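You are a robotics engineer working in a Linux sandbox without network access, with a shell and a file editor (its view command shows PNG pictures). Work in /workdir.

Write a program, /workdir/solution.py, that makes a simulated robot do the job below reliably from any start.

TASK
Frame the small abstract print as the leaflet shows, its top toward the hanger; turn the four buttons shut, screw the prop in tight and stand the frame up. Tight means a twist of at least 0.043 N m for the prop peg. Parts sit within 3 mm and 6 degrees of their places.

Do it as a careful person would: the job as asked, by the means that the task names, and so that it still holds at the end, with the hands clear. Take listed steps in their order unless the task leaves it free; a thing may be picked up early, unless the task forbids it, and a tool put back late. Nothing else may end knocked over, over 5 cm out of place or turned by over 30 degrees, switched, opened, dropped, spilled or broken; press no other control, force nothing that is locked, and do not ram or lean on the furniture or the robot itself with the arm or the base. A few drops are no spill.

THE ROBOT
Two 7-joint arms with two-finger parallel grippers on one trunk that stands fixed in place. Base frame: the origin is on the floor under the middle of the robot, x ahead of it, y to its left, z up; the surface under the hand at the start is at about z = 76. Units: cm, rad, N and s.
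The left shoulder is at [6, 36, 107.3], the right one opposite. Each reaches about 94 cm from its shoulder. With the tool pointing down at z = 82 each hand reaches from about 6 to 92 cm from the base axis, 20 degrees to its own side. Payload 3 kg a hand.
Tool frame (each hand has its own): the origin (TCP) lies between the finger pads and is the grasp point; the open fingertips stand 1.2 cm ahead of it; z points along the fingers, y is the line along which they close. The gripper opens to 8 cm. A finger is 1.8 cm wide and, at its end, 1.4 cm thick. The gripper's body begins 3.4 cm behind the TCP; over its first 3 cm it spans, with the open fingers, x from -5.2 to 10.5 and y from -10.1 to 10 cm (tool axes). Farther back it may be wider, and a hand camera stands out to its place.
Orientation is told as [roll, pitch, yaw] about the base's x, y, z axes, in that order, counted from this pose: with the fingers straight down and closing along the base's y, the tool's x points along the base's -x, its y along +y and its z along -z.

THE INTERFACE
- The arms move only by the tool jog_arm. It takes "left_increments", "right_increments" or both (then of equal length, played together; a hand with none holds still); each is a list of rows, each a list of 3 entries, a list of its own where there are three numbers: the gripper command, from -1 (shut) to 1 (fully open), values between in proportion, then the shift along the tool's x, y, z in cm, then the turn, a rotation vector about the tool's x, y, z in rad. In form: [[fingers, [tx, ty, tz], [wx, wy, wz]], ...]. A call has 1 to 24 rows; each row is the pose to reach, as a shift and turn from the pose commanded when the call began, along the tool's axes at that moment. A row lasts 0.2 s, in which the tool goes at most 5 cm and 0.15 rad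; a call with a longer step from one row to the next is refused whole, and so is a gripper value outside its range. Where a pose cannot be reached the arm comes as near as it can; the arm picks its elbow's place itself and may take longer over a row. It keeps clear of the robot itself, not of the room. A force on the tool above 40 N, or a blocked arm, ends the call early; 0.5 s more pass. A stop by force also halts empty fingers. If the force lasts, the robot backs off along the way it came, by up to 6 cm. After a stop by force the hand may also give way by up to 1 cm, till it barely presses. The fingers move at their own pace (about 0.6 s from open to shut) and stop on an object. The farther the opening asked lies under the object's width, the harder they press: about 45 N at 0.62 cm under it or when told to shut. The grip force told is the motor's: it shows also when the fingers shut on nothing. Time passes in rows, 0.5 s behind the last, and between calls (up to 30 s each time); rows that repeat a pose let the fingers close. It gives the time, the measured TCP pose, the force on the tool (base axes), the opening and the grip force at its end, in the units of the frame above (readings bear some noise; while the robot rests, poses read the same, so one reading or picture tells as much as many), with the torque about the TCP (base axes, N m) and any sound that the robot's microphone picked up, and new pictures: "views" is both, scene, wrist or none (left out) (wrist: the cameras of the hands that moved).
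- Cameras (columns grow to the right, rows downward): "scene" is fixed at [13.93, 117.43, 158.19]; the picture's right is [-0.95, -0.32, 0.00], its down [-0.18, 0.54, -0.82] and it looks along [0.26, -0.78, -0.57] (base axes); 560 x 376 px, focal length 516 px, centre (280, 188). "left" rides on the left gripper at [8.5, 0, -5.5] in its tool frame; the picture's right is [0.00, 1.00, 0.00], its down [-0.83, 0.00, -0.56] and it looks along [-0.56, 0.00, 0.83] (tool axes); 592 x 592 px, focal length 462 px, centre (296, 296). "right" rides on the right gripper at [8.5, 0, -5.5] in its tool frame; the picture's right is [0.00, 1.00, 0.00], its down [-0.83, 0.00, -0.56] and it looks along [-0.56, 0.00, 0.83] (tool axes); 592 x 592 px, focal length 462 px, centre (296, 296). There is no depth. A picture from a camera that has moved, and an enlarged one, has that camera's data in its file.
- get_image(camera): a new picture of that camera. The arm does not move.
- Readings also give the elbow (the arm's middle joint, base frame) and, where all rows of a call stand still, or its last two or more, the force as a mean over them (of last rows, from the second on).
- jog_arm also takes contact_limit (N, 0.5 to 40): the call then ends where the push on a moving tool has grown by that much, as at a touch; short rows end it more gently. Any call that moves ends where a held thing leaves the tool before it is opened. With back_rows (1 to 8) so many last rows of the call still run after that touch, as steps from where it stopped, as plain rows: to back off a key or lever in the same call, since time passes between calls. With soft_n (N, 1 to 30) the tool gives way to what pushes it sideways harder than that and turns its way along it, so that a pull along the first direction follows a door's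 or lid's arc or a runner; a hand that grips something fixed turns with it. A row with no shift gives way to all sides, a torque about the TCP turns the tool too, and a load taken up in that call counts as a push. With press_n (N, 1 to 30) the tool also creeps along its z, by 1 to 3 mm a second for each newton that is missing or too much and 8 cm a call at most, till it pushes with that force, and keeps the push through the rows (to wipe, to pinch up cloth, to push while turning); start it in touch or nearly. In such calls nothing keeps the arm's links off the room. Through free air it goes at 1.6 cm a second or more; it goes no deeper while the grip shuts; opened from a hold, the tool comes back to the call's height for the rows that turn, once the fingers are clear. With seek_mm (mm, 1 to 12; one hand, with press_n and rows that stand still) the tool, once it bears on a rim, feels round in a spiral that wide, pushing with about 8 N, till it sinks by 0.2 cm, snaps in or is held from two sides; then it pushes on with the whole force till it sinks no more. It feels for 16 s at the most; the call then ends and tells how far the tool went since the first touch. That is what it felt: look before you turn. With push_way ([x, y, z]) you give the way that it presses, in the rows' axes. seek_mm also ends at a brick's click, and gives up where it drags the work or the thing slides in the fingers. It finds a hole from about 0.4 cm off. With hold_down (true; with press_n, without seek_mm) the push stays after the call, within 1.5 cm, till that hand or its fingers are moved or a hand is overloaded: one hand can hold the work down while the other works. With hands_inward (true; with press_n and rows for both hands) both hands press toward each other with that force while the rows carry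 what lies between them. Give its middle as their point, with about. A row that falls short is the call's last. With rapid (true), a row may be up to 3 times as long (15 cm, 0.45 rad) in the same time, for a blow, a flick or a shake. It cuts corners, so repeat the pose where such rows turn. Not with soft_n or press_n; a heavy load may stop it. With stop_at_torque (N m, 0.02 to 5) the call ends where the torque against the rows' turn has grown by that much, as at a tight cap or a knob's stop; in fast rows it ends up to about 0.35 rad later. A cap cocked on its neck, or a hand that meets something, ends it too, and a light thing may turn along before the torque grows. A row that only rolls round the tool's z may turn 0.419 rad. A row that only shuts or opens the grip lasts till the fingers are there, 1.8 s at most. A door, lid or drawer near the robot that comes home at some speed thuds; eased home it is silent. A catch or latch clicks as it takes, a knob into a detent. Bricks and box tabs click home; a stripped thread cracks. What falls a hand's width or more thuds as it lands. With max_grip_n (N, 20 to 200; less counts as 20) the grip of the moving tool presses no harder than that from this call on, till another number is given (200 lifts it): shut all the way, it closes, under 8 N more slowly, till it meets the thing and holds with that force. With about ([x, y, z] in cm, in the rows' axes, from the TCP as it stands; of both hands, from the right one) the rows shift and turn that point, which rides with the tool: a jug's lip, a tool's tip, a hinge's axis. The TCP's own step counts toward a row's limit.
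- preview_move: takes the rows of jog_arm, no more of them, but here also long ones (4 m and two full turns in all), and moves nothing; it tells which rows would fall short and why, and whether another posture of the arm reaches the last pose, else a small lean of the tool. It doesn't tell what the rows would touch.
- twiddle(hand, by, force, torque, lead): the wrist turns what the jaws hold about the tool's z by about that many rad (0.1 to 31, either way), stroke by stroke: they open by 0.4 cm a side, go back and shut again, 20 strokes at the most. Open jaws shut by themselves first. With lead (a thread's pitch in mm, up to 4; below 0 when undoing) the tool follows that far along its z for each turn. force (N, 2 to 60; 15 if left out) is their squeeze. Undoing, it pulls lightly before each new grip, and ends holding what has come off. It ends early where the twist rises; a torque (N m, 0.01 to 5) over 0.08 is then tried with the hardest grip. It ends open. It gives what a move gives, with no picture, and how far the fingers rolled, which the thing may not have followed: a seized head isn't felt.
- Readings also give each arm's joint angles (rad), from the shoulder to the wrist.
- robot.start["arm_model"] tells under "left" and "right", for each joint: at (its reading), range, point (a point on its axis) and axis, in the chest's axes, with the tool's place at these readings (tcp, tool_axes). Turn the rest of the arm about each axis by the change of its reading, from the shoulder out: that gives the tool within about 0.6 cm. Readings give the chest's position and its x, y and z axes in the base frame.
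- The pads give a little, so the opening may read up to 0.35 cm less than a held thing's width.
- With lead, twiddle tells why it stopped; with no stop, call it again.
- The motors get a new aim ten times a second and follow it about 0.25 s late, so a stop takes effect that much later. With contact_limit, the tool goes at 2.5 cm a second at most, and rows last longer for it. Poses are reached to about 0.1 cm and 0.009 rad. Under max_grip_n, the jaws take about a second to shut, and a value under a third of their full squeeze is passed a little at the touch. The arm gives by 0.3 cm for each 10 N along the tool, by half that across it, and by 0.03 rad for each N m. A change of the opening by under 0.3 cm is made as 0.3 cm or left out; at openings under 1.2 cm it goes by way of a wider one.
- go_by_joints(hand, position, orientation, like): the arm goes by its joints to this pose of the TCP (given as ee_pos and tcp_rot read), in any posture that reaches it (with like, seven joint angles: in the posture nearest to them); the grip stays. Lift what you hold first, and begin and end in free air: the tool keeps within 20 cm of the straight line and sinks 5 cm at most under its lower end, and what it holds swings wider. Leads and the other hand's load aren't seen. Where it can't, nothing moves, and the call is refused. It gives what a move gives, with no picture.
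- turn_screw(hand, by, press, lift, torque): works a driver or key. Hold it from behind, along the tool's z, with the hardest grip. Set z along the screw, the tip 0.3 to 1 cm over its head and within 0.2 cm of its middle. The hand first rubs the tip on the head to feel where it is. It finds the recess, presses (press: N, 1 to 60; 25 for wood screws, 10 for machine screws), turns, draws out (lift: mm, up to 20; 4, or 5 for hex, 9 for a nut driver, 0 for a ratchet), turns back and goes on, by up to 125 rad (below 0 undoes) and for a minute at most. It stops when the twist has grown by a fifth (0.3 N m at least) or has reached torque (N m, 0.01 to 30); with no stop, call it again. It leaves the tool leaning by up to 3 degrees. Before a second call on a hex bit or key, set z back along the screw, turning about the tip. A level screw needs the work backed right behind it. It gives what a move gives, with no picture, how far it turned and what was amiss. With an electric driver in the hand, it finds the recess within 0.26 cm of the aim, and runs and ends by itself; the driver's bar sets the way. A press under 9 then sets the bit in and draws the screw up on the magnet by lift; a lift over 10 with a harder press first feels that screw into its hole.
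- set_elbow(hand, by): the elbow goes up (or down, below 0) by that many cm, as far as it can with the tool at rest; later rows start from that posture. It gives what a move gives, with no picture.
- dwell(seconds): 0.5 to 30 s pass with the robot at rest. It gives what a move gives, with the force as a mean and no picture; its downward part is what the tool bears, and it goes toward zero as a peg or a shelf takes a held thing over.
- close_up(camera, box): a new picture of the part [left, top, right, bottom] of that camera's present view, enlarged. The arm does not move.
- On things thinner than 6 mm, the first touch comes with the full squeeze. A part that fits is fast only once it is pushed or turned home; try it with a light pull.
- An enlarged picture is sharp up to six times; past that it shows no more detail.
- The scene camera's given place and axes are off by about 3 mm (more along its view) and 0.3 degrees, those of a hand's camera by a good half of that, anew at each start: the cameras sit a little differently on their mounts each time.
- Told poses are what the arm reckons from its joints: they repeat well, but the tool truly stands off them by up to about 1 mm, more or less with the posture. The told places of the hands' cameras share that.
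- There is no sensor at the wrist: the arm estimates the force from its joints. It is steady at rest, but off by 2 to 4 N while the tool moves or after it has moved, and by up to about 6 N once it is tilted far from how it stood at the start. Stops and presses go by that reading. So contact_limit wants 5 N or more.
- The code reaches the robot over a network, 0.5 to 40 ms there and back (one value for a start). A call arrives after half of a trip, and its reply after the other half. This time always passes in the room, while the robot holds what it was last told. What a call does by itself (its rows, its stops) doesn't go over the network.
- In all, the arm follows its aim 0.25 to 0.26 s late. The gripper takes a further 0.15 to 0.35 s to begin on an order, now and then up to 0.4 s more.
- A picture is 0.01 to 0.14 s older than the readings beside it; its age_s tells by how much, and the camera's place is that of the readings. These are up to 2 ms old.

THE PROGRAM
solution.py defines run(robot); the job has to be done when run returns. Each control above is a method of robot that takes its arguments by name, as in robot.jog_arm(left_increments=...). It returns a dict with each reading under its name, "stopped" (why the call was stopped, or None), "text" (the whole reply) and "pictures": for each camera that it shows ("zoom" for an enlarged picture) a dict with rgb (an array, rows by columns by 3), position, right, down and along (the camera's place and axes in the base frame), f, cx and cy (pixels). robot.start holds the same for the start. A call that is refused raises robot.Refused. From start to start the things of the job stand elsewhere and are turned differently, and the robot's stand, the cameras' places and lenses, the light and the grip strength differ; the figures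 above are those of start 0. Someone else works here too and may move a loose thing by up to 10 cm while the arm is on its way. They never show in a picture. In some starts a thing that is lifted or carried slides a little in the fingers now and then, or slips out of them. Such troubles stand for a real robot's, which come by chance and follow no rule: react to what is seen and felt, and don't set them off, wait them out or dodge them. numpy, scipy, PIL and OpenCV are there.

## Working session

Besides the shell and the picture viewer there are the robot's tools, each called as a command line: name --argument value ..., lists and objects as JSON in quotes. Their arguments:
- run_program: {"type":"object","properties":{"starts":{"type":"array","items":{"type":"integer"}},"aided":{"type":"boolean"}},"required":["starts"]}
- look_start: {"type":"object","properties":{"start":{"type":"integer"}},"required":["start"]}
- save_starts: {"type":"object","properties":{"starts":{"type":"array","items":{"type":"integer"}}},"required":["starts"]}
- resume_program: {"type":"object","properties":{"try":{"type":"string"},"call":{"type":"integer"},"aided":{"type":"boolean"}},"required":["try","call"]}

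Start 0 reads:
clock: 0.0
left_ee_pos: [60.04, 34.65, 101.94]
left_tcp_rot: [-0.001, 0.0, 0.002]
left_ft_force: [0.0, 0.0, 0.0]
left_torque: [0.0, 0.0, 0.0]
left_opening: 8.0
left_finger_force: 0.1
left_joint angles: [0.024, 0.035, 0.0, 2.166, 0.002, 0.941, 0.024]
left_elbow: [15.29, 35.81, 138.59]
right_ee_pos: [66.42, -11.41, 100.63]
right_tcp_rot: [0.0, 0.0, 0.0]
right_ft_force: [0.0, 0.0, 0.0]
right_torque: [0.0, 0.0, 0.0]
right_opening: 8.0
right_finger_force: 0.1
right_joint angles: [0.321, 0.374, 0.075, 1.733, -0.031, 1.038, 0.405]
right_elbow: [23.99, -29.41, 133.72]
chest position: [-0.0, -0.01, 107.3]
chest axes: [[1.0, 0.0, 0.0], [0.0, 1.0, 0.0], [0.0, 0.0, 1.0]]
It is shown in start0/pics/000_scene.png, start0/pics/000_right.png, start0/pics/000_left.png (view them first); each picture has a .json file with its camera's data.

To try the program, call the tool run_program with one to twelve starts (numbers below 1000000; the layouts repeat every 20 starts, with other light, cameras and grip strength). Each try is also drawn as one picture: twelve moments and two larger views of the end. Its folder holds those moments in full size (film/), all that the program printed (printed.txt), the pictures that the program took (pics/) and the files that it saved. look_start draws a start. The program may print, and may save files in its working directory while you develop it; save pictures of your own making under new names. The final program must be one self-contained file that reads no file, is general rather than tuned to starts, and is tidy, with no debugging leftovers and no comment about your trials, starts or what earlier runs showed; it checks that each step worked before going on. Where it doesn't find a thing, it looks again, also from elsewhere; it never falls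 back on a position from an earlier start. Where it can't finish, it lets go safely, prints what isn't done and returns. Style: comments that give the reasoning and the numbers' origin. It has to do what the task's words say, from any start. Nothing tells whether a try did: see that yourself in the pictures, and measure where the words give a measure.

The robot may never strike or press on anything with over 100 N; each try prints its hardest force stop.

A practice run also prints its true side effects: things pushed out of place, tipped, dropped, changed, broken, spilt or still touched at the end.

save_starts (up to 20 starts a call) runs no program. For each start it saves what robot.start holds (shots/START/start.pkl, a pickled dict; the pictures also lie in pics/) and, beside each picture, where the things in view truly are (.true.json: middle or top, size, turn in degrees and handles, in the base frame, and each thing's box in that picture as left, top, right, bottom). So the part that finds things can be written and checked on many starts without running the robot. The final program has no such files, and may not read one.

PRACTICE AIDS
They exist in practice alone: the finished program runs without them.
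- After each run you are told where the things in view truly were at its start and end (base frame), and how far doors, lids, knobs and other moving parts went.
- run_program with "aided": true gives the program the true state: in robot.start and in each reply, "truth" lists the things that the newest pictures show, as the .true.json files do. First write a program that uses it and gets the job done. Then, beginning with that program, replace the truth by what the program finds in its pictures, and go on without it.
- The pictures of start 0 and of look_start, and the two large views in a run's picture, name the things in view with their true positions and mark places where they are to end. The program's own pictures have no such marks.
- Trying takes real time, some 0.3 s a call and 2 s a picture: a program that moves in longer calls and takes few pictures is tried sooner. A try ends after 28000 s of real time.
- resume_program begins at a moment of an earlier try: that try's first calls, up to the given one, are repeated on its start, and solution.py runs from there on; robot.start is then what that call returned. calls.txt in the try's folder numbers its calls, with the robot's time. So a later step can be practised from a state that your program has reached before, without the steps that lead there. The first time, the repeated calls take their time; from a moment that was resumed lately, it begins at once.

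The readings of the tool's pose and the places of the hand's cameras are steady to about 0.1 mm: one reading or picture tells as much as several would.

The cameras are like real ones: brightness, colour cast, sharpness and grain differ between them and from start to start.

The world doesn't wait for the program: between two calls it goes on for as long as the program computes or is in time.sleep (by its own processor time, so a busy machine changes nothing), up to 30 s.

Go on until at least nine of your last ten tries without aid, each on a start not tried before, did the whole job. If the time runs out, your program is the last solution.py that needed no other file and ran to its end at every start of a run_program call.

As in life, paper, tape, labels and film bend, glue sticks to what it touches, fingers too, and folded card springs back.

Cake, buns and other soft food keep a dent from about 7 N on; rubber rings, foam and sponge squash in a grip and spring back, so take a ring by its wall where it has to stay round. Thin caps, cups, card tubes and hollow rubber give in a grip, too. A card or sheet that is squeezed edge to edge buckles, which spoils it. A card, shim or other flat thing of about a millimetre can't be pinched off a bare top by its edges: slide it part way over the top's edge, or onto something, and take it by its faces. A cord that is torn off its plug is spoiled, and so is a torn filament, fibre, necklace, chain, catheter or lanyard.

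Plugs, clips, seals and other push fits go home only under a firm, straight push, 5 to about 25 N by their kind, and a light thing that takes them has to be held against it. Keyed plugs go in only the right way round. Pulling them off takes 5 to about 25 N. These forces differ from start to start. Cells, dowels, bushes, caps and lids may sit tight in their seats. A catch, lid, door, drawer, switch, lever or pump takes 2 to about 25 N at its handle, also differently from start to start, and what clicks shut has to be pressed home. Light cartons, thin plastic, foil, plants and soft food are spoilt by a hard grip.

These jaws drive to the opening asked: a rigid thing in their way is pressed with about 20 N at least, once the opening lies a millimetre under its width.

```bash
cd /workdir; ls -laR . | head -50; cat start0/pics/*.json
```

```text
.:
total 16
drwxr-xr-x  4 agent agent 4096 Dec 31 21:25 .
drwxr-xr-x 22 root  root  4096 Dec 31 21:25 ..
drwxr-xr-x  2 agent agent 4096 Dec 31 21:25 pics
drwxr-xr-x  3 agent agent 4096 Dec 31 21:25 start0

./pics:
total 8
drwxr-xr-x 2 agent agent 4096 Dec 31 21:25 .
drwxr-xr-x 4 agent agent 4096 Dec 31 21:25 ..

./start0:
total 12
drwxr-xr-x 3 agent agent 4096 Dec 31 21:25 .
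drwxr-xr-x 4 agent agent 4096 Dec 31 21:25 ..
drwxr-xr-x 2 agent agent 4096 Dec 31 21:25 pics

./start0/pics:
total 1100
drwxr-xr-x 2 agent agent   4096 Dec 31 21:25 .
drwxr-xr-x 3 agent agent   4096 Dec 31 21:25 ..
-rw-r--r-- 1 agent agent    192 Jan  1  1970 000_left.json
-rw-r--r-- 1 agent agent 389066 Jan  1  1970 000_left.png
-rw-r--r-- 1 agent agent    195 Jan  1  1970 000_right.json
-rw-r--r-- 1 agent agent 402273 Jan  1  1970 000_right.png
-rw-r--r-- 1 agent agent    198 Jan  1  1970 000_scene.json
-rw-r--r-- 1 agent agent 309876 Jan  1  1970 000_scene.png
{"position": [51.49, 34.73, 107.43], "right": [-0.0018, 1.0, -0.0008], "down": [0.827, 0.0019, 0.5623], "along": [0.5623, 0.0003, -0.827], "f": 462.2, "cx": 296.0, "cy": 296.0, "age_s": 0.043}{"position": [57.87, -11.34, 106.15], "right": [-0.0004, 1.0, -0.0002], "down": [0.8274, 0.0004, 0.5616], "along": [0.5616, 0.0001, -0.8274], "f": 462.2, "cx": 296.0, "cy": 296.0, "age_s": 0.041}{"position": [13.93, 117.43, 158.19], "right": [-0.9476, -0.3193, 0.0], "down": [-0.1831, 0.5434, -0.8192], "along": [0.2616, -0.7763, -0.5735], "f": 516.5, "cx": 280.0, "cy": 188.0, "age_s": 0.114}
```

View /workdir/start0/pics/000_scene.png

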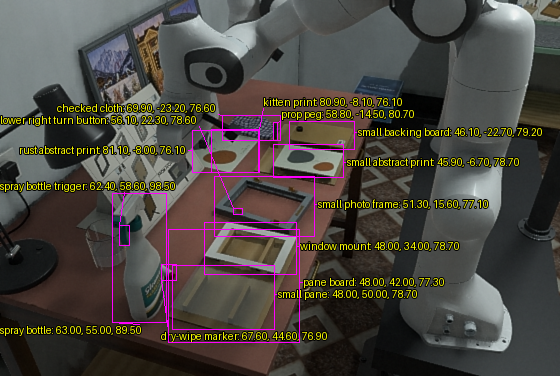

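View /workdir/start0/pics/000_right.png

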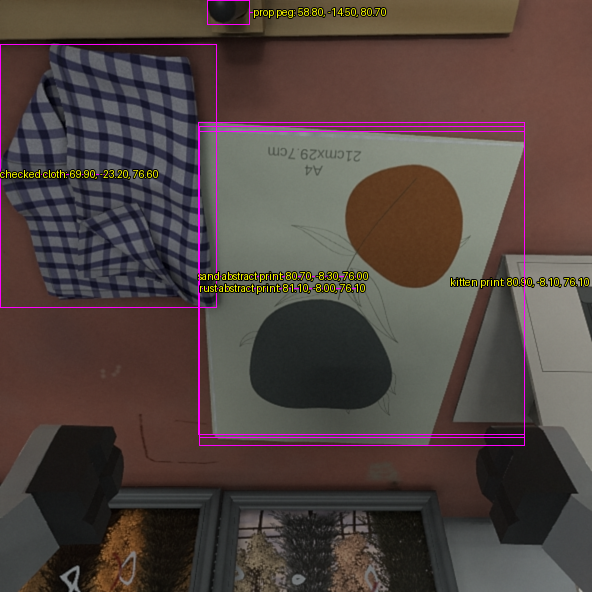

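View /workdir/start0/pics/000_left.png

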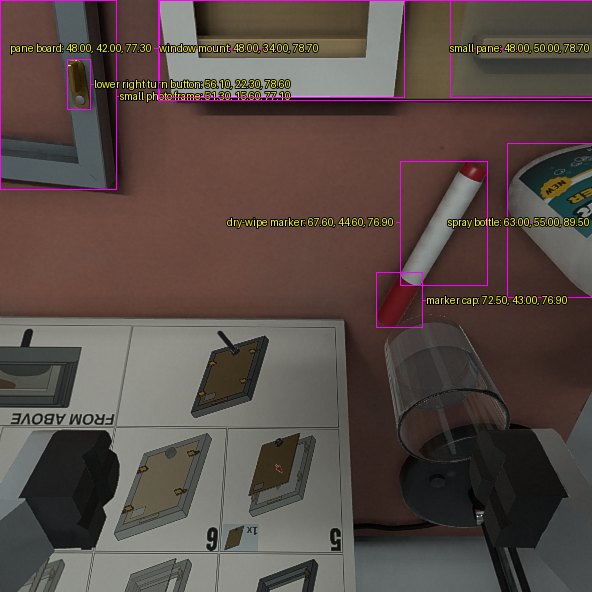

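save_starts --starts '[0,1,2,3,4,5,6,7,8,9,10,11,12,13,14,15,16,17,18,19]'

```text
shots/0: start.pkl, pics/000_scene.true.json, pics/000_right.true.json, pics/000_left.true.json
shots/1: start.pkl, pics/000_scene.true.json, pics/000_right.true.json, pics/000_left.true.json
shots/2: start.pkl, pics/000_scene.true.json, pics/000_right.true.json, pics/000_left.true.json
shots/3: start.pkl, pics/000_scene.true.json, pics/000_right.true.json, pics/000_left.true.json
shots/4: start.pkl, pics/000_scene.true.json, pics/000_right.true.json, pics/000_left.true.json
shots/5: start.pkl, pics/000_scene.true.json, pics/000_right.true.json, pics/000_left.true.json
shots/6: start.pkl, pics/000_scene.true.json, pics/000_right.true.json, pics/000_left.true.json
shots/7: start.pkl, pics/000_scene.true.json, pics/000_right.true.json, pics/000_left.true.json
shots/8: start.pkl, pics/000_scene.true.json, pics/000_right.true.json, pics/000_left.true.json
shots/9: start.pkl, pics/000_scene.true.json, pics/000_right.true.json, pics/000_left.true.json
shots/10: start.pkl, pics/000_scene.true.json, pics/000_right.true.json, pics/000_left.true.json
shots/11: start.pkl, pics/000_scene.true.json, pics/000_right.true.json, pics/000_left.true.json
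shots/12: start.pkl, pics/000_scene.true.json, pics/000_right.true.json, pics/000_left.true.json
shots/13: start.pkl, pics/000_scene.true.json, pics/000_right.true.json, pics/000_left.true.json
shots/14: start.pkl, pics/000_scene.true.json, pics/000_right.true.json, pics/000_left.true.json
shots/15: start.pkl, pics/000_scene.true.json, pics/000_right.true.json, pics/000_left.true.json
shots/16: start.pkl, pics/000_scene.true.json, pics/000_right.true.json, pics/000_left.true.json
shots/17: start.pkl, pics/000_scene.true.json, pics/000_right.true.json, pics/000_left.true.json
shots/18: start.pkl, pics/000_scene.true.json, pics/000_right.true.json, pics/000_left.true.json
shots/19: start.pkl, pics/000_scene.true.json, pics/000_right.true.json, pics/000_left.true.json
```

```bash
cd /workdir; nproc; free -g; python3 -c "import cv2, scipy, numpy, PIL; print(cv2.__version__, scipy.__version__, numpy.__version__, PIL.__version__)"; python3 --version; pip list 2>/dev/null | head -50
```

```text
2
               total        used        free      shared  buff/cache   available
Mem:               3           0           3           0           0           3
Swap:              0           0           0
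4.12.0 1.16.1 2.3.5 12.3.0
Python 3.13.15
```

```bash
cd /workdir; ls shots/0/pics; cat shots/0/pics/000_scene.true.json | python3 -m json.tool --compact | head -c 9000; echo; python3 -c "
import pickle
s=pickle.load(open('shots/0/start.pkl','rb'))
for k,v in s.items():
    if k=='pictures':
        for c,p in v.items(): print(c,{a:(b if a!='rgb' else b.shape) for a,b in p.items()})
    else: print(k,v)
"
```

```text
000_left.json
000_left.png
000_left.true.json
000_right.json
000_right.png
000_right.true.json
000_scene.json
000_scene.png
000_scene.true.json
{"time_s":0.0,"things":[{"name":"small photo frame","centre":[51.3,15.6,77.1],"size":[16.0,21.1,2.3],"yaw":83.0,"tilt":0,"foot_top_z":[76.0,78.3],"box":[214,176,314,236]},{"name":"small pane","centre":[48.0,50.0,78.7],"size":[12.7,17.8,0.3],"yaw":-90.0,"tilt":0,"foot_top_z":[78.6,78.9],"box":[172,265,274,329]},{"name":"window mount","centre":[48.0,34.0,78.7],"size":[12.7,17.8,0.3],"yaw":-90.0,"tilt":0,"foot_top_z":[78.6,78.9],"box":[204,222,296,274]},{"name":"small abstract print","centre":[45.9,-6.7,78.7],"size":[12.7,17.8,0.3],"yaw":-89.0,"tilt":0,"foot_top_z":[78.6,78.9],"box":[273,144,343,177]},{"name":"small backing board","centre":[46.1,-22.7,79.2],"size":[12.7,17.8,1.3],"yaw":91.0,"tilt":0,"foot_top_z":[78.6,79.9],"box":[289,121,354,149]},{"name":"prop peg","centre":[58.8,-14.5,80.7],"size":[1.2,1.2,8.3],"yaw":-89.0,"tilt":0,"foot_top_z":[76.6,84.9],"box":[273,122,277,140]},{"name":"spray bottle trigger","centre":[62.4,58.6,98.5],"handles":[[62.2,59.3,98.0]],"moves":"turns","axis":[-0.98,-0.17,0.0],"pivot":[62.4,58.2,100.8],"now":-0.0,"shut_open":[0.0,20.0],"box":[119,225,129,245]},{"name":"spray bottle","centre":[63.0,55.0,89.5],"size":[11.1,5.8,27.0],"yaw":-80.0,"tilt":0,"foot_top_z":[76.0,103.0],"box":[112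,193,166,322]},{"name":"lower right turn button","centre":[56.1,22.3,78.6],"handles":[[55.8,22.3,78.9]],"moves":"turns","axis":[0.0,0.0,1.0],"pivot":[57.1,22.1,78.2],"now":0.0,"shut_open":[0.0,180.0],"box":[233,208,242,214]},{"name":"checked cloth","centre":[69.9,-23.2,76.6],"corners":[[78.1,-30.6,76.3],[78.3,-17.7,77.1],[61.5,-17.7,76.9],[61.0,-25.1,76.7]],"top_z":78.2,"own_corners":[[76.4,-27.8,76.5],[78.1,-30.6,76.3],[78.7,-30.0,76.1],[70.2,-22.1,77.0]],"lies_open":0.26,"box":[222,115,280,140]},{"name":"dry-wipe marker","centre":[67.6,44.6,76.9],"size":[1.8,1.8,12.8],"yaw":-108.0,"tilt":90,"foot_top_z":[75.8,78.0],"box":[161,264,176,280]},{"name":"sand abstract print","centre":[80.7,-8.3,76.0],"corners":[[96.1,1.3,76.0],[66.5,3.1,76.0],[65.2,-17.9,76.0],[94.9,-19.6,76.0]],"top_z":76.1,"own_corners":[[66.5,3.1,76.0],[65.2,-17.9,76.0],[94.9,-19.6,76.0],[96.1,1.3,76.0]],"lies_open":1.0},{"name":"kitten print","centre":[80.9,-8.1,76.1],"corners":[[96.2,1.6,76.1],[66.6,3.1,76.1],[65.5,-17.9,76.1],[95.1,-19.4,76.1]],"top_z":76.1,"own_corners":[[66.6,3.1,76.1],[65.5,-17.9,76.1],[95.1,-19.4,76.1],[96.2,1.6,76.1]],"lies_open":1.0,"box":[211,129,259,172]},{"name":"rust abstract print","centre":[81.1,-8.0,76.1],"corners":[[96.4,1.8,76.1],[66.7,3.1,76.1],[65.7,-17.9,76.1],[95.4,-19.2,76.1]],"top_z":76.2,"own_corners":[[66.7,3.1,76.1],[65.7,-17.9,76.1],[95.4,-19.2,76.1],[96.4,1.8,76.1]],"lies_open":1.0,"box":[192,130,258,172]},{"name":"pane board","centre":[48.0,42.0,77.3],"size":[30.0,19.0,2.6],"yaw":-90.0,"tilt":0,"foot_top_z":[76.0,78.6],"box":[168,229,299,342]},{"name":"marker cap","centre":[72.5,43.0,76.9],"size":[1.9,2.2,4.2],"yaw":-108.0,"tilt":90,"foot_top_z":[75.7,78.1]}]}

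stopped None
text clock: 0.0
left_ee_pos: [60.04, 34.65, 101.94]
left_tcp_rot: [-0.001, 0.0, 0.002]
left_ft_force: [0.0, 0.0, 0.0]
left_torque: [0.0, 0.0, 0.0]
left_opening: 8.0
left_finger_force: 0.1
left_joint angles: [0.024, 0.035, 0.0, 2.166, 0.002, 0.941, 0.024]
left_elbow: [15.29, 35.81, 138.59]
right_ee_pos: [66.42, -11.41, 100.63]
right_tcp_rot: [0.0, 0.0, 0.0]
right_ft_force: [0.0, 0.0, 0.0]
right_torque: [0.0, 0.0, 0.0]
right_opening: 8.0
right_finger_force: 0.1
right_joint angles: [0.321, 0.374, 0.075, 1.733, -0.031, 1.038, 0.405]
right_elbow: [23.99, -29.41, 133.72]
chest position: [-0.0, -0.01, 107.3]
chest axes: [[1.0, 0.0, 0.0], [0.0, 1.0, 0.0], [0.0, 0.0, 1.0]]
clock 0.0
left_ee_pos [60.04, 34.65, 101.94]
left_tcp_rot [-0.001, 0.0, 0.002]
left_ft_force [0.0, 0.0, 0.0]
left_torque [0.0, 0.0, 0.0]
left_opening 8.0
left_finger_force 0.1
left_joint angles [0.024, 0.035, 0.0, 2.166, 0.002, 0.941, 0.024]
left_elbow [15.29, 35.81, 138.59]
right_ee_pos [66.42, -11.41, 100.63]
right_tcp_rot [0.0, 0.0, 0.0]
right_ft_force [0.0, 0.0, 0.0]
right_torque [0.0, 0.0, 0.0]
right_opening 8.0
right_finger_force 0.1
right_joint angles [0.321, 0.374, 0.075, 1.733, -0.031, 1.038, 0.405]
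right_elbow [23.99, -29.41, 133.72]
chest position [-0.0, -0.01, 107.3]
chest axes [[1.0, 0.0, 0.0], [0.0, 1.0, 0.0], [0.0, 0.0, 1.0]]
scene {'position': array([ 13.93, 117.43, 158.19]), 'right': array([-0.9476, -0.3193,  0.    ]), 'down': array([-0.1831,  0.5434, -0.8192]), 'along': array([ 0.2616, -0.7763, -0.5735]), 'f': 516.5, 'cx': 280.0, 'cy': 188.0, 'age_s': 0.114, 'rgb': (376, 560, 3)}
right {'position': array([ 57.87, -11.34, 106.15]), 'right': array([-4.e-04,  1.e+00, -2.e-04]), 'down': array([8.274e-01, 4.000e-04, 5.616e-01]), 'along': array([ 5.616e-01,  1.000e-04, -8.274e-01]), 'f': 462.2, 'cx': 296.0, 'cy': 296.0, 'age_s': 0.041, 'rgb': (592, 592, 3)}
left {'position': array([ 51.49,  34.73, 107.43]), 'right': array([-1.8e-03,  1.0e+00, -8.0e-04]), 'down': array([0.827 , 0.0019, 0.5623]), 'along': array([ 5.623e-01,  3.000e-04, -8.270e-01]), 'f': 462.2, 'cx': 296.0, 'cy': 296.0, 'age_s': 0.043, 'rgb': (592, 592, 3)}
arm_model {'left': {'at': [0.02356, 0.03438, 0.00052, 2.1663, 0.00105, 0.94003, 0.02513], 'range': [[-2.86234, 2.86234], [-1.72788, 1.72788], [-2.86234, 2.86234], [0.10472, 3.03687], [-2.86234, 2.86234], [-0.57596, 3.12414], [-3.64774, 2.07694]], 'point': [[6.0, 36.0, 0.0], [6.0, 36.0, 0.0], [7.08, 35.97, 31.58], [15.33, 35.77, 31.3], [51.21, 34.91, 15.35], [51.21, 34.91, 15.35], [60.01, 34.69, 4.65]], 'axis': [[0.0, 0.0, -1.0], [0.0236, 0.9997, 0.0], [-0.0343, 0.0008, -0.9994], [0.0242, 0.9997, 0.0], [-0.8079, 0.0196, 0.589], [0.0236, 0.9997, -0.0009], [-0.0008, 0.0009, 1.0]], 'slides': [False, False, False, False, False, False, False], 'tcp': [60.02, 34.68, -5.35], 'tool_axes': [[-1.0, -0.0015, -0.0008], [-0.0015, 1.0, -0.0009], [0.0008, -0.0009, -1.0]]}, 'right': {'at': [0.32027, 0.3728, 0.07487, 1.73224, -0.03176, 1.03795, 0.40579], 'range':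 [[-2.86234, 2.86234], [-1.72788, 1.72788], [-2.86234, 2.86234], [0.10472, 3.03687], [-2.86234, 2.86234], [-0.57596, 3.12414], [-3.64774, 2.07694]], 'point': [[6.0, -36.0, 0.0], [6.0, -36.0, 0.0], [16.92, -32.38, 29.43], [24.0, -29.38, 26.43], [58.34, -14.9, 14.02], [58.34, -14.9, 14.02], [66.42, -11.43, 3.32]], 'axis': [[0.0, 0.0, 1.0], [-0.3148, 0.9491, 0.0], [0.3457, 0.1147, 0.9313], [-0.38, 0.9246, 0.0272], [0.7912, 0.3402, -0.5082], [-0.3951, 0.9187, -0.0001], [-0.0001, -0.0002, -1.0]], 'slides': [False, False, False, False, False, False, False], 'tcp': [66.42, -11.43, -6.68], 'tool_axes': [[-1.0, -0.0004, 0.0001], [-0.0004, 1.0, -0.0002], [-0.0001, -0.0002, -1.0]]}}
```

```bash
cd /workdir; python3 -c "
import json,glob
for i in range(20):
    th={}
    for c in ['scene','left','right']:
        for t in json.load(open(f'shots/{i}/pics/000_{c}.true.json'))['things']:
            th[t['name']]=t
    print('---',i)
    for n,t in th.items():
        print('  ',n,t.get('centre'),t.get('size'),t.get('yaw'),t.get('foot_top_z'), t.get('pivot',''), t.get('handles',''), t.get('now',''))
" > all_truth.txt; head -150 all_truth.txt
python3 -c "
import cv2,numpy as np
for k in range(5):
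    ims=[cv2.resize(cv2.imread(f'shots/{i}/pics/000_scene.png'),None,fx=1.6,fy=1.6,interpolation=cv2.INTER_CUBIC) for i in range(4*k,4*k+4)]
    h=max(i.shape[0] for i in ims);w=max(i.shape[1] for i in ims)
    ims=[cv2.copyMakeBorder(i,0,h-i.shape[0],0,w-i.shape[1],0) for i in ims]
    cv2.imwrite(f'pics/scenes{k}.png',np.vstack([np.hstack(ims[:2]),np.hstack(ims[2:])]))
"
```

```text
--- 0
   small photo frame [51.3, 15.6, 77.1] [16.0, 21.1, 2.3] 83.0 [76.0, 78.3]   
   small pane [48.0, 50.0, 78.7] [12.7, 17.8, 0.3] -90.0 [78.6, 78.9]   
   window mount [48.0, 34.0, 78.7] [12.7, 17.8, 0.3] -90.0 [78.6, 78.9]   
   small abstract print [45.9, -6.7, 78.7] [12.7, 17.8, 0.3] -89.0 [78.6, 78.9]   
   small backing board [46.1, -22.7, 79.2] [12.7, 17.8, 1.3] 91.0 [78.6, 79.9]   
   prop peg [58.8, -14.5, 80.7] [1.2, 1.2, 8.3] -89.0 [76.6, 84.9]   
   spray bottle trigger [62.4, 58.6, 98.5] None None None [62.4, 58.2, 100.8] [[62.2, 59.3, 98.0]] -0.0
   spray bottle [63.0, 55.0, 89.5] [11.1, 5.8, 27.0] -80.0 [76.0, 103.0]   
   lower right turn button [56.1, 22.3, 78.6] None None None [57.1, 22.1, 78.2] [[55.8, 22.3, 78.9]] 0.0
   checked cloth [69.9, -23.2, 76.6] None None None   
   dry-wipe marker [67.6, 44.6, 76.9] [1.8, 1.8, 12.8] -108.0 [75.8, 78.0]   
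   sand abstract print [80.7, -8.3, 76.0] None None None   
   kitten print [80.9, -8.1, 76.1] None None None   
   rust abstract print [81.1, -8.0, 76.1] None None None   
   pane board [48.0, 42.0, 77.3] [30.0, 19.0, 2.6] -90.0 [76.0, 78.6]   
   marker cap [72.5, 43.0, 76.9] [1.9, 2.2, 4.2] -108.0 [75.7, 78.1]   
--- 1
   small photo frame [43.1, 6.0, 77.1] [16.0, 21.1, 2.3] 80.0 [76.0, 78.3]   
   small pane [36.3, 40.7, 78.7] [12.7, 17.8, 0.3] -88.0 [78.6, 78.9]   
   window mount [36.9, 24.7, 78.7] [12.7, 17.8, 0.3] -88.0 [78.6, 78.9]   
   small abstract print [37.0, -13.8, 78.8] [12.7, 17.8, 0.3] -89.0 [78.6, 79.0]   
   small backing board [37.3, -29.8, 79.3] [12.7, 17.8, 1.3] 91.0 [78.6, 80.0]   
   prop peg [49.8, -21.6, 80.8] [1.2, 1.2, 8.3] -89.0 [76.7, 85.0]   
   spray bottle trigger [52.4, 48.6, 98.5] None None None [52.4, 48.2, 100.8] [[52.3, 49.3, 98.0]] -0.0
   checked cloth [59.8, -33.3, 76.6] None None None   
   lower left turn button [47.8, -2.2, 78.6] None None None [46.8, -2.0, 78.2] [[48.0, -2.2, 78.9]] 0.0
   sand abstract print [70.6, -18.3, 76.0] None None None   
   kitten print [70.8, -18.2, 76.1] None None None   
   rust abstract print [71.1, -18.1, 76.1] None None None   
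   upper right turn button [38.0, 14.2, 78.6] None None None [39.0, 14.0, 78.2] [[37.7, 14.2, 78.9]] 0.0
   spray bottle [53.0, 45.0, 89.5] [11.1, 5.8, 27.0] -80.0 [76.0, 103.0]   
   print board [39.7, -21.7, 77.6] [30.0, 24.0, 3.2] -89.0 [76.0, 79.3]   
   lower right turn button [48.3, 12.4, 78.6] None None None [49.3, 12.2, 78.2] [[48.0, 12.4, 78.9]] 0.0
--- 2
   small photo frame [61.2, 18.2, 77.1] [16.0, 21.1, 2.3] 89.0 [76.0, 78.3]   
   small pane [50.4, 51.7, 78.7] [12.7, 17.8, 0.3] -89.0 [78.6, 78.9]   
   window mount [50.8, 35.7, 78.7] [12.7, 17.8, 0.3] -89.0 [78.6, 78.9]   
   small abstract print [52.3, -4.7, 78.7] [12.7, 17.8, 0.3] -95.0 [78.6, 78.9]   
   small backing board [50.9, -20.7, 79.2] [12.7, 17.8, 1.3] 85.0 [78.6, 79.9]   
   prop peg [64.3, -13.7, 80.7] [1.2, 1.2, 8.3] -95.0 [76.6, 84.9]   
   upper right turn button [54.7, 25.4, 78.6] None None None [55.7, 25.4, 78.2] [[54.4, 25.4, 78.9]] 0.0
   pane board [50.6, 43.7, 77.3] [30.0, 19.0, 2.6] -89.0 [76.0, 78.6]   
   lower right turn button [65.2, 25.3, 78.6] None None None [66.2, 25.3, 78.2] [[64.9, 25.3, 78.9]] 0.0
   checked cloth [74.9, -23.2, 76.6] None None None   
   upper left turn button [56.6, 11.0, 78.6] None None None [55.6, 11.0, 78.2] [[56.9, 11.0, 78.9]] 0.0
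   print board [54.1, -12.9, 77.6] [30.0, 24.0, 3.2] -95.0 [76.0, 79.2]   
   spray bottle [68.0, 55.0, 89.5] [11.1, 5.8, 27.0] -80.0 [76.0, 103.0]   
   sand abstract print [85.6, -8.3, 76.0] None None None   
   lower left turn button [67.1, 10.9, 78.6] None None None [66.1, 10.9, 78.2] [[67.4, 10.9, 78.9]] 0.0
   kitten print [85.9, -8.2, 76.1] None None None   
--- 3
   small photo frame [65.6, 4.6, 77.1] [16.0, 21.1, 2.3] 91.0 [76.0, 78.3]   
   small pane [57.3, 38.8, 78.7] [12.7, 17.8, 0.3] -92.0 [78.6, 78.9]   
   window mount [56.7, 22.8, 78.7] [12.7, 17.8, 0.3] -92.0 [78.6, 78.9]   
   small abstract print [57.2, -18.0, 78.7] [12.7, 17.8, 0.3] -90.0 [78.6, 78.9]   
   small backing board [57.3, -34.0, 79.2] [12.7, 17.8, 1.3] 90.0 [78.6, 79.9]   
   prop peg [69.9, -26.0, 80.7] [1.2, 1.2, 8.3] -90.0 [76.6, 84.9]   
   spray bottle trigger [72.4, 48.6, 98.5] None None None [72.4, 48.2, 100.8] [[72.3, 49.3, 98.0]] -0.0
   spray bottle [73.0, 45.0, 89.5] [11.1, 5.8, 27.0] -80.0 [76.0, 103.0]   
   print board [59.7, -25.9, 77.6] [30.0, 24.0, 3.2] -90.0 [76.0, 79.2]   
   pane board [57.0, 30.8, 77.3] [30.0, 19.0, 2.6] -92.0 [76.0, 78.6]   
   upper right turn button [58.9, 11.6, 78.6] None None None [59.9, 11.7, 78.2] [[58.6, 11.6, 78.9]] 0.0
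   lower right turn button [69.4, 11.9, 78.6] None None None [70.4, 11.9, 78.2] [[69.1, 11.9, 78.9]] 0.0
   dry-wipe marker [77.6, 34.6, 76.9] [1.8, 1.8, 12.8] -108.0 [75.8, 78.0]   
   marker cap [82.5, 33.0, 76.9] [1.9, 2.2, 4.2] -108.0 [75.7, 78.1]   
   upper left turn button [61.2, -2.7, 78.6] None None None [60.2, -2.7, 78.2] [[61.5, -2.7, 78.9]] 0.0
   tumbler [88.0, 36.0, 80.6] [8.0, 7.8, 9.2] -90.0 [76.0, 85.2]   
--- 4
   small photo frame [38.6, 1.2, 77.1] [16.0, 21.1, 2.3] -89.0 [76.0, 78.3]   
   small pane [37.7, 37.0, 78.7] [12.7, 17.8, 0.3] -89.0 [78.6, 78.9]   
   window mount [37.9, 21.0, 78.7] [12.7, 17.8, 0.3] -89.0 [78.6, 78.9]   
   small abstract print [37.3, -18.6, 78.8] [12.7, 17.8, 0.3] -89.0 [78.6, 79.0]   
   small backing board [37.7, -34.5, 79.3] [12.7, 17.8, 1.3] 92.0 [78.6, 80.0]   
   prop peg [50.1, -26.3, 80.8] [1.2, 1.2, 8.3] -88.0 [76.7, 85.0]   
   sand abstract print [70.6, -23.3, 76.0] None None None   
   kitten print [70.8, -23.2, 76.1] None None None   
   rust abstract print [71.1, -23.1, 76.1] None None None   
   checked cloth [59.8, -38.2, 76.6] None None None   
   spray bottle trigger [52.4, 43.6, 98.5] None None None [52.4, 43.2, 100.8] [[52.3, 44.3, 98.0]] -0.0
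   framing leaflet [75.0, 6.8, 88.4] [35.0, 18.3, 24.8] -90.0 [76.0, 100.8]   
   spray bottle [53.0, 40.0, 89.5] [11.1, 5.8, 27.0] -80.0 [76.0, 103.0]   
   upper left turn button [43.0, 8.4, 78.6] None None None [44.0, 8.5, 78.2] [[42.7, 8.4, 78.9]] 0.0
   marker cap [62.5, 28.0, 76.9] [1.9, 2.2, 4.2] -108.0 [75.7, 78.1]   
   dry-wipe marker [57.6, 29.6, 76.9] [1.8, 1.8, 12.8] -108.0 [75.8, 78.0]   
--- 5
   small photo frame [53.0, 20.0, 77.1] [16.0, 21.1, 2.3] 90.0 [76.0, 78.3]   
   small pane [46.0, 53.1, 78.7] [12.7, 17.8, 0.3] -92.0 [78.6, 78.9]   
   window mount [45.5, 37.1, 78.7] [12.7, 17.8, 0.3] -92.0 [78.6, 78.9]   
   small abstract print [46.3, 2.5, 78.7] [12.7, 17.8, 0.3] -88.0 [78.6, 78.9]   
   small backing board [47.0, -13.5, 79.2] [12.7, 17.8, 1.3] 92.0 [78.6, 79.9]   
   prop peg [59.3, -5.1, 80.7] [1.2, 1.2, 8.3] -87.0 [76.6, 84.9]   
   upper right turn button [46.5, 27.2, 78.6] None None None [47.5, 27.2, 78.2] [[46.2, 27.2, 78.9]] 0.0
   print board [49.1, -5.4, 77.6] [30.0, 24.0, 3.2] -88.0 [76.0, 79.2]   
   lower right turn button [57.0, 27.2, 78.6] None None None [58.0, 27.2, 78.2] [[56.7, 27.2, 78.9]] 0.0
   upper left turn button [48.5, 12.8, 78.6] None None None [47.5, 12.8, 78.2] [[48.8, 12.8, 78.9]] 0.0
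   pane board [45.8, 45.1, 77.3] [30.0, 19.0, 2.6] -92.0 [76.0, 78.6]   
   lower left turn button [59.0, 12.8, 78.6] None None None [58.0, 12.8, 78.2] [[59.3, 12.8, 78.9]] 0.0
   checked cloth [69.9, -18.2, 76.6] None None None   
   spray bottle trigger [62.4, 63.6, 98.5] None None None [62.4, 63.2, 100.8] [[62.2, 64.3, 98.0]] -0.0
   left table drawer [54.7, 34.0, 67.1] None None None  [[34.1, 34.1, 69.0]] 0.0
   spray bottle [63.0, 60.0, 89.5] [11.1, 5.8, 27.0] -80.0 [76.0, 103.0]   
--- 6
   small photo frame [54.9, 15.7, 77.1] [16.0, 21.1, 2.3] 89.0 [76.0, 78.3]   
   small pane [47.5, 51.9, 78.7] [12.7, 17.8, 0.3] -95.0 [78.6, 78.9]   
   window mount [46.2, 35.9, 78.7] [12.7, 17.8, 0.3] -95.0 [78.6, 78.9]   
   small abstract print [46.5, -3.6, 78.7] [12.7, 17.8, 0.3] -89.0 [78.6, 78.9]   
   small backing board [46.7, -19.6, 79.2] [12.7, 17.8, 1.3] 91.0 [78.6, 79.9]   
   prop peg [59.3, -11.4, 80.7] [1.2, 1.2, 8.3] -89.0 [76.6, 84.9]   
   upper right turn button [48.6, 23.1, 78.6] None None None [49.6, 23.0, 78.2] [[48.3, 23.1, 78.9]] 0.0
   print board [49.1, -11.6, 77.6] [30.0, 24.0, 3.2] -89.0 [76.0, 79.2]   
   checked cloth [69.9, -23.2, 76.6] None None None   
   lower right turn button [59.1, 22.9, 78.6] None None None [60.1, 22.8, 78.2] [[58.8, 22.9, 78.9]] 0.0
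   pane board [46.9, 43.9, 77.3] [30.0, 19.0, 2.6] -95.0 [76.0, 78.6]   
   lower left turn button [60.8, 8.4, 78.6] None None None [59.8, 8.4, 78.2] [[61.1, 8.4, 78.9]] 0.0
   spray bottle trigger [62.4, 58.6, 98.5] None None None [62.4, 58.2, 100.8] [[62.2, 59.3, 98.0]] -0.0
   sand abstract print [80.7, -8.3, 76.0] None None None   
   kitten print [80.9, -8.1, 76.1] None None None   
   rust abstract print [81.1, -8.0, 76.1] None None None   
--- 7
   small photo frame [50.4, 4.3, 77.1] [16.0, 21.1, 2.3] 94.0 [76.0, 78.3]   
   small pane [47.3, 40.3, 78.7] [12.7, 17.8, 0.3] -89.0 [78.6, 78.9]   
   window mount [47.7, 24.3, 78.7] [12.7, 17.8, 0.3] -89.0 [78.6, 78.9]   
   small abstract print [46.0, -13.0, 78.7] [12.7, 17.8, 0.3] -90.0 [78.6, 78.9]   
   small backing board [46.1, -29.0, 79.2] [12.7, 17.8, 1.3] 90.0 [78.6, 79.9]   
   prop peg [58.8, -20.9, 80.7] [1.2, 1.2, 8.3] -90.0 [76.6, 84.9]   
   spray bottle trigger [62.4, 48.6, 98.5] None None None [62.4, 48.2, 100.8] [[62.3, 49.3, 98.0]] -0.0
   spray bottle [63.0, 45.0, 89.5] [11.1, 5.8, 27.0] -80.0 [76.0, 103.0]   
   pane board [47.5, 32.3, 77.3] [30.0, 19.0, 2.6] -89.0 [76.0, 78.6]   
   dry-wipe marker [67.6, 34.6, 76.9] [1.8, 1.8, 12.8] -108.0 [75.8, 78.0]   
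   print board [48.5, -21.0, 77.6] [30.0, 24.0, 3.2] -90.0 [76.0, 79.2]   
   lower right turn button [53.9, 11.8, 78.6] None None None [54.9, 11.8, 78.2] [[53.6, 11.8, 78.9]] 0.0
   marker cap [72.5, 33.0, 76.9] [1.9, 2.2, 4.2] -108.0 [75.7, 78.1]   
   upper right turn button [43.4, 11.0, 78.6] None None None [44.4, 11.1, 78.2] [[43.1, 11.0, 78.9]] 0.0
   upper left turn button [46.4, -3.2, 78.6] None None None [45.4, -3.3, 78.2] [[46.7, -3.2, 78.9]] 0.0
   tumbler [78.0, 36.0, 80.6] [8.0, 7.8, 9.2] -90.0 [76.0, 85.2]   
--- 8
   small photo frame [55.7, 5.1, 77.1] [16.0, 21.1, 2.3] -89.0 [76.0, 78.3]   
   small pane [41.5, 41.6, 78.7] [12.7, 17.8, 0.3] -91.0 [78.6, 78.9]   
   window mount [41.3, 25.6, 78.7] [12.7, 17.8, 0.3] -91.0 [78.6, 78.9]   
   small abstract print [40.8, -18.6, 78.7] [12.7, 17.8, 0.3] -89.0 [78.6, 78.9]   
   small backing board [41.2, -34.6, 79.2] [12.7, 17.8, 1.3] 91.0 [78.6, 79.9]   
   prop peg [53.7, -26.2, 80.7] [1.2, 1.2, 8.3] -89.0 [76.6, 84.9]   
   lower left turn button [49.5, 12.2, 78.6] None None None [50.5, 12.2, 78.2] [[49.2, 12.2, 78.9]] 0.0
   upper left turn button [60.0, 12.4, 78.6] None None None [61.0, 12.5, 78.2] [[59.7, 12.4, 78.9]] 0.0
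   spray bottle trigger [57.4, 48.6, 98.5] None None None [57.4, 48.2, 100.8] [[57.3, 49.3, 98.0]] -0.0
   pane board [41.4, 33.6, 77.3] [30.0, 19.0, 2.6] -91.0 [76.0, 78.6]   
   spray bottle [58.0, 45.0, 89.5] [11.1, 5.8, 27.0] -80.0 [76.0, 103.0]   
   dry-wipe marker [62.6, 34.6, 76.9] [1.8, 1.8, 12.8] -108.0 [75.8, 78.0]   
   lower right turn button [51.8, -2.1, 78.6] None None None [50.8, -2.1, 78.2] [[52.1, -2.1, 78.9]] 0.0
```

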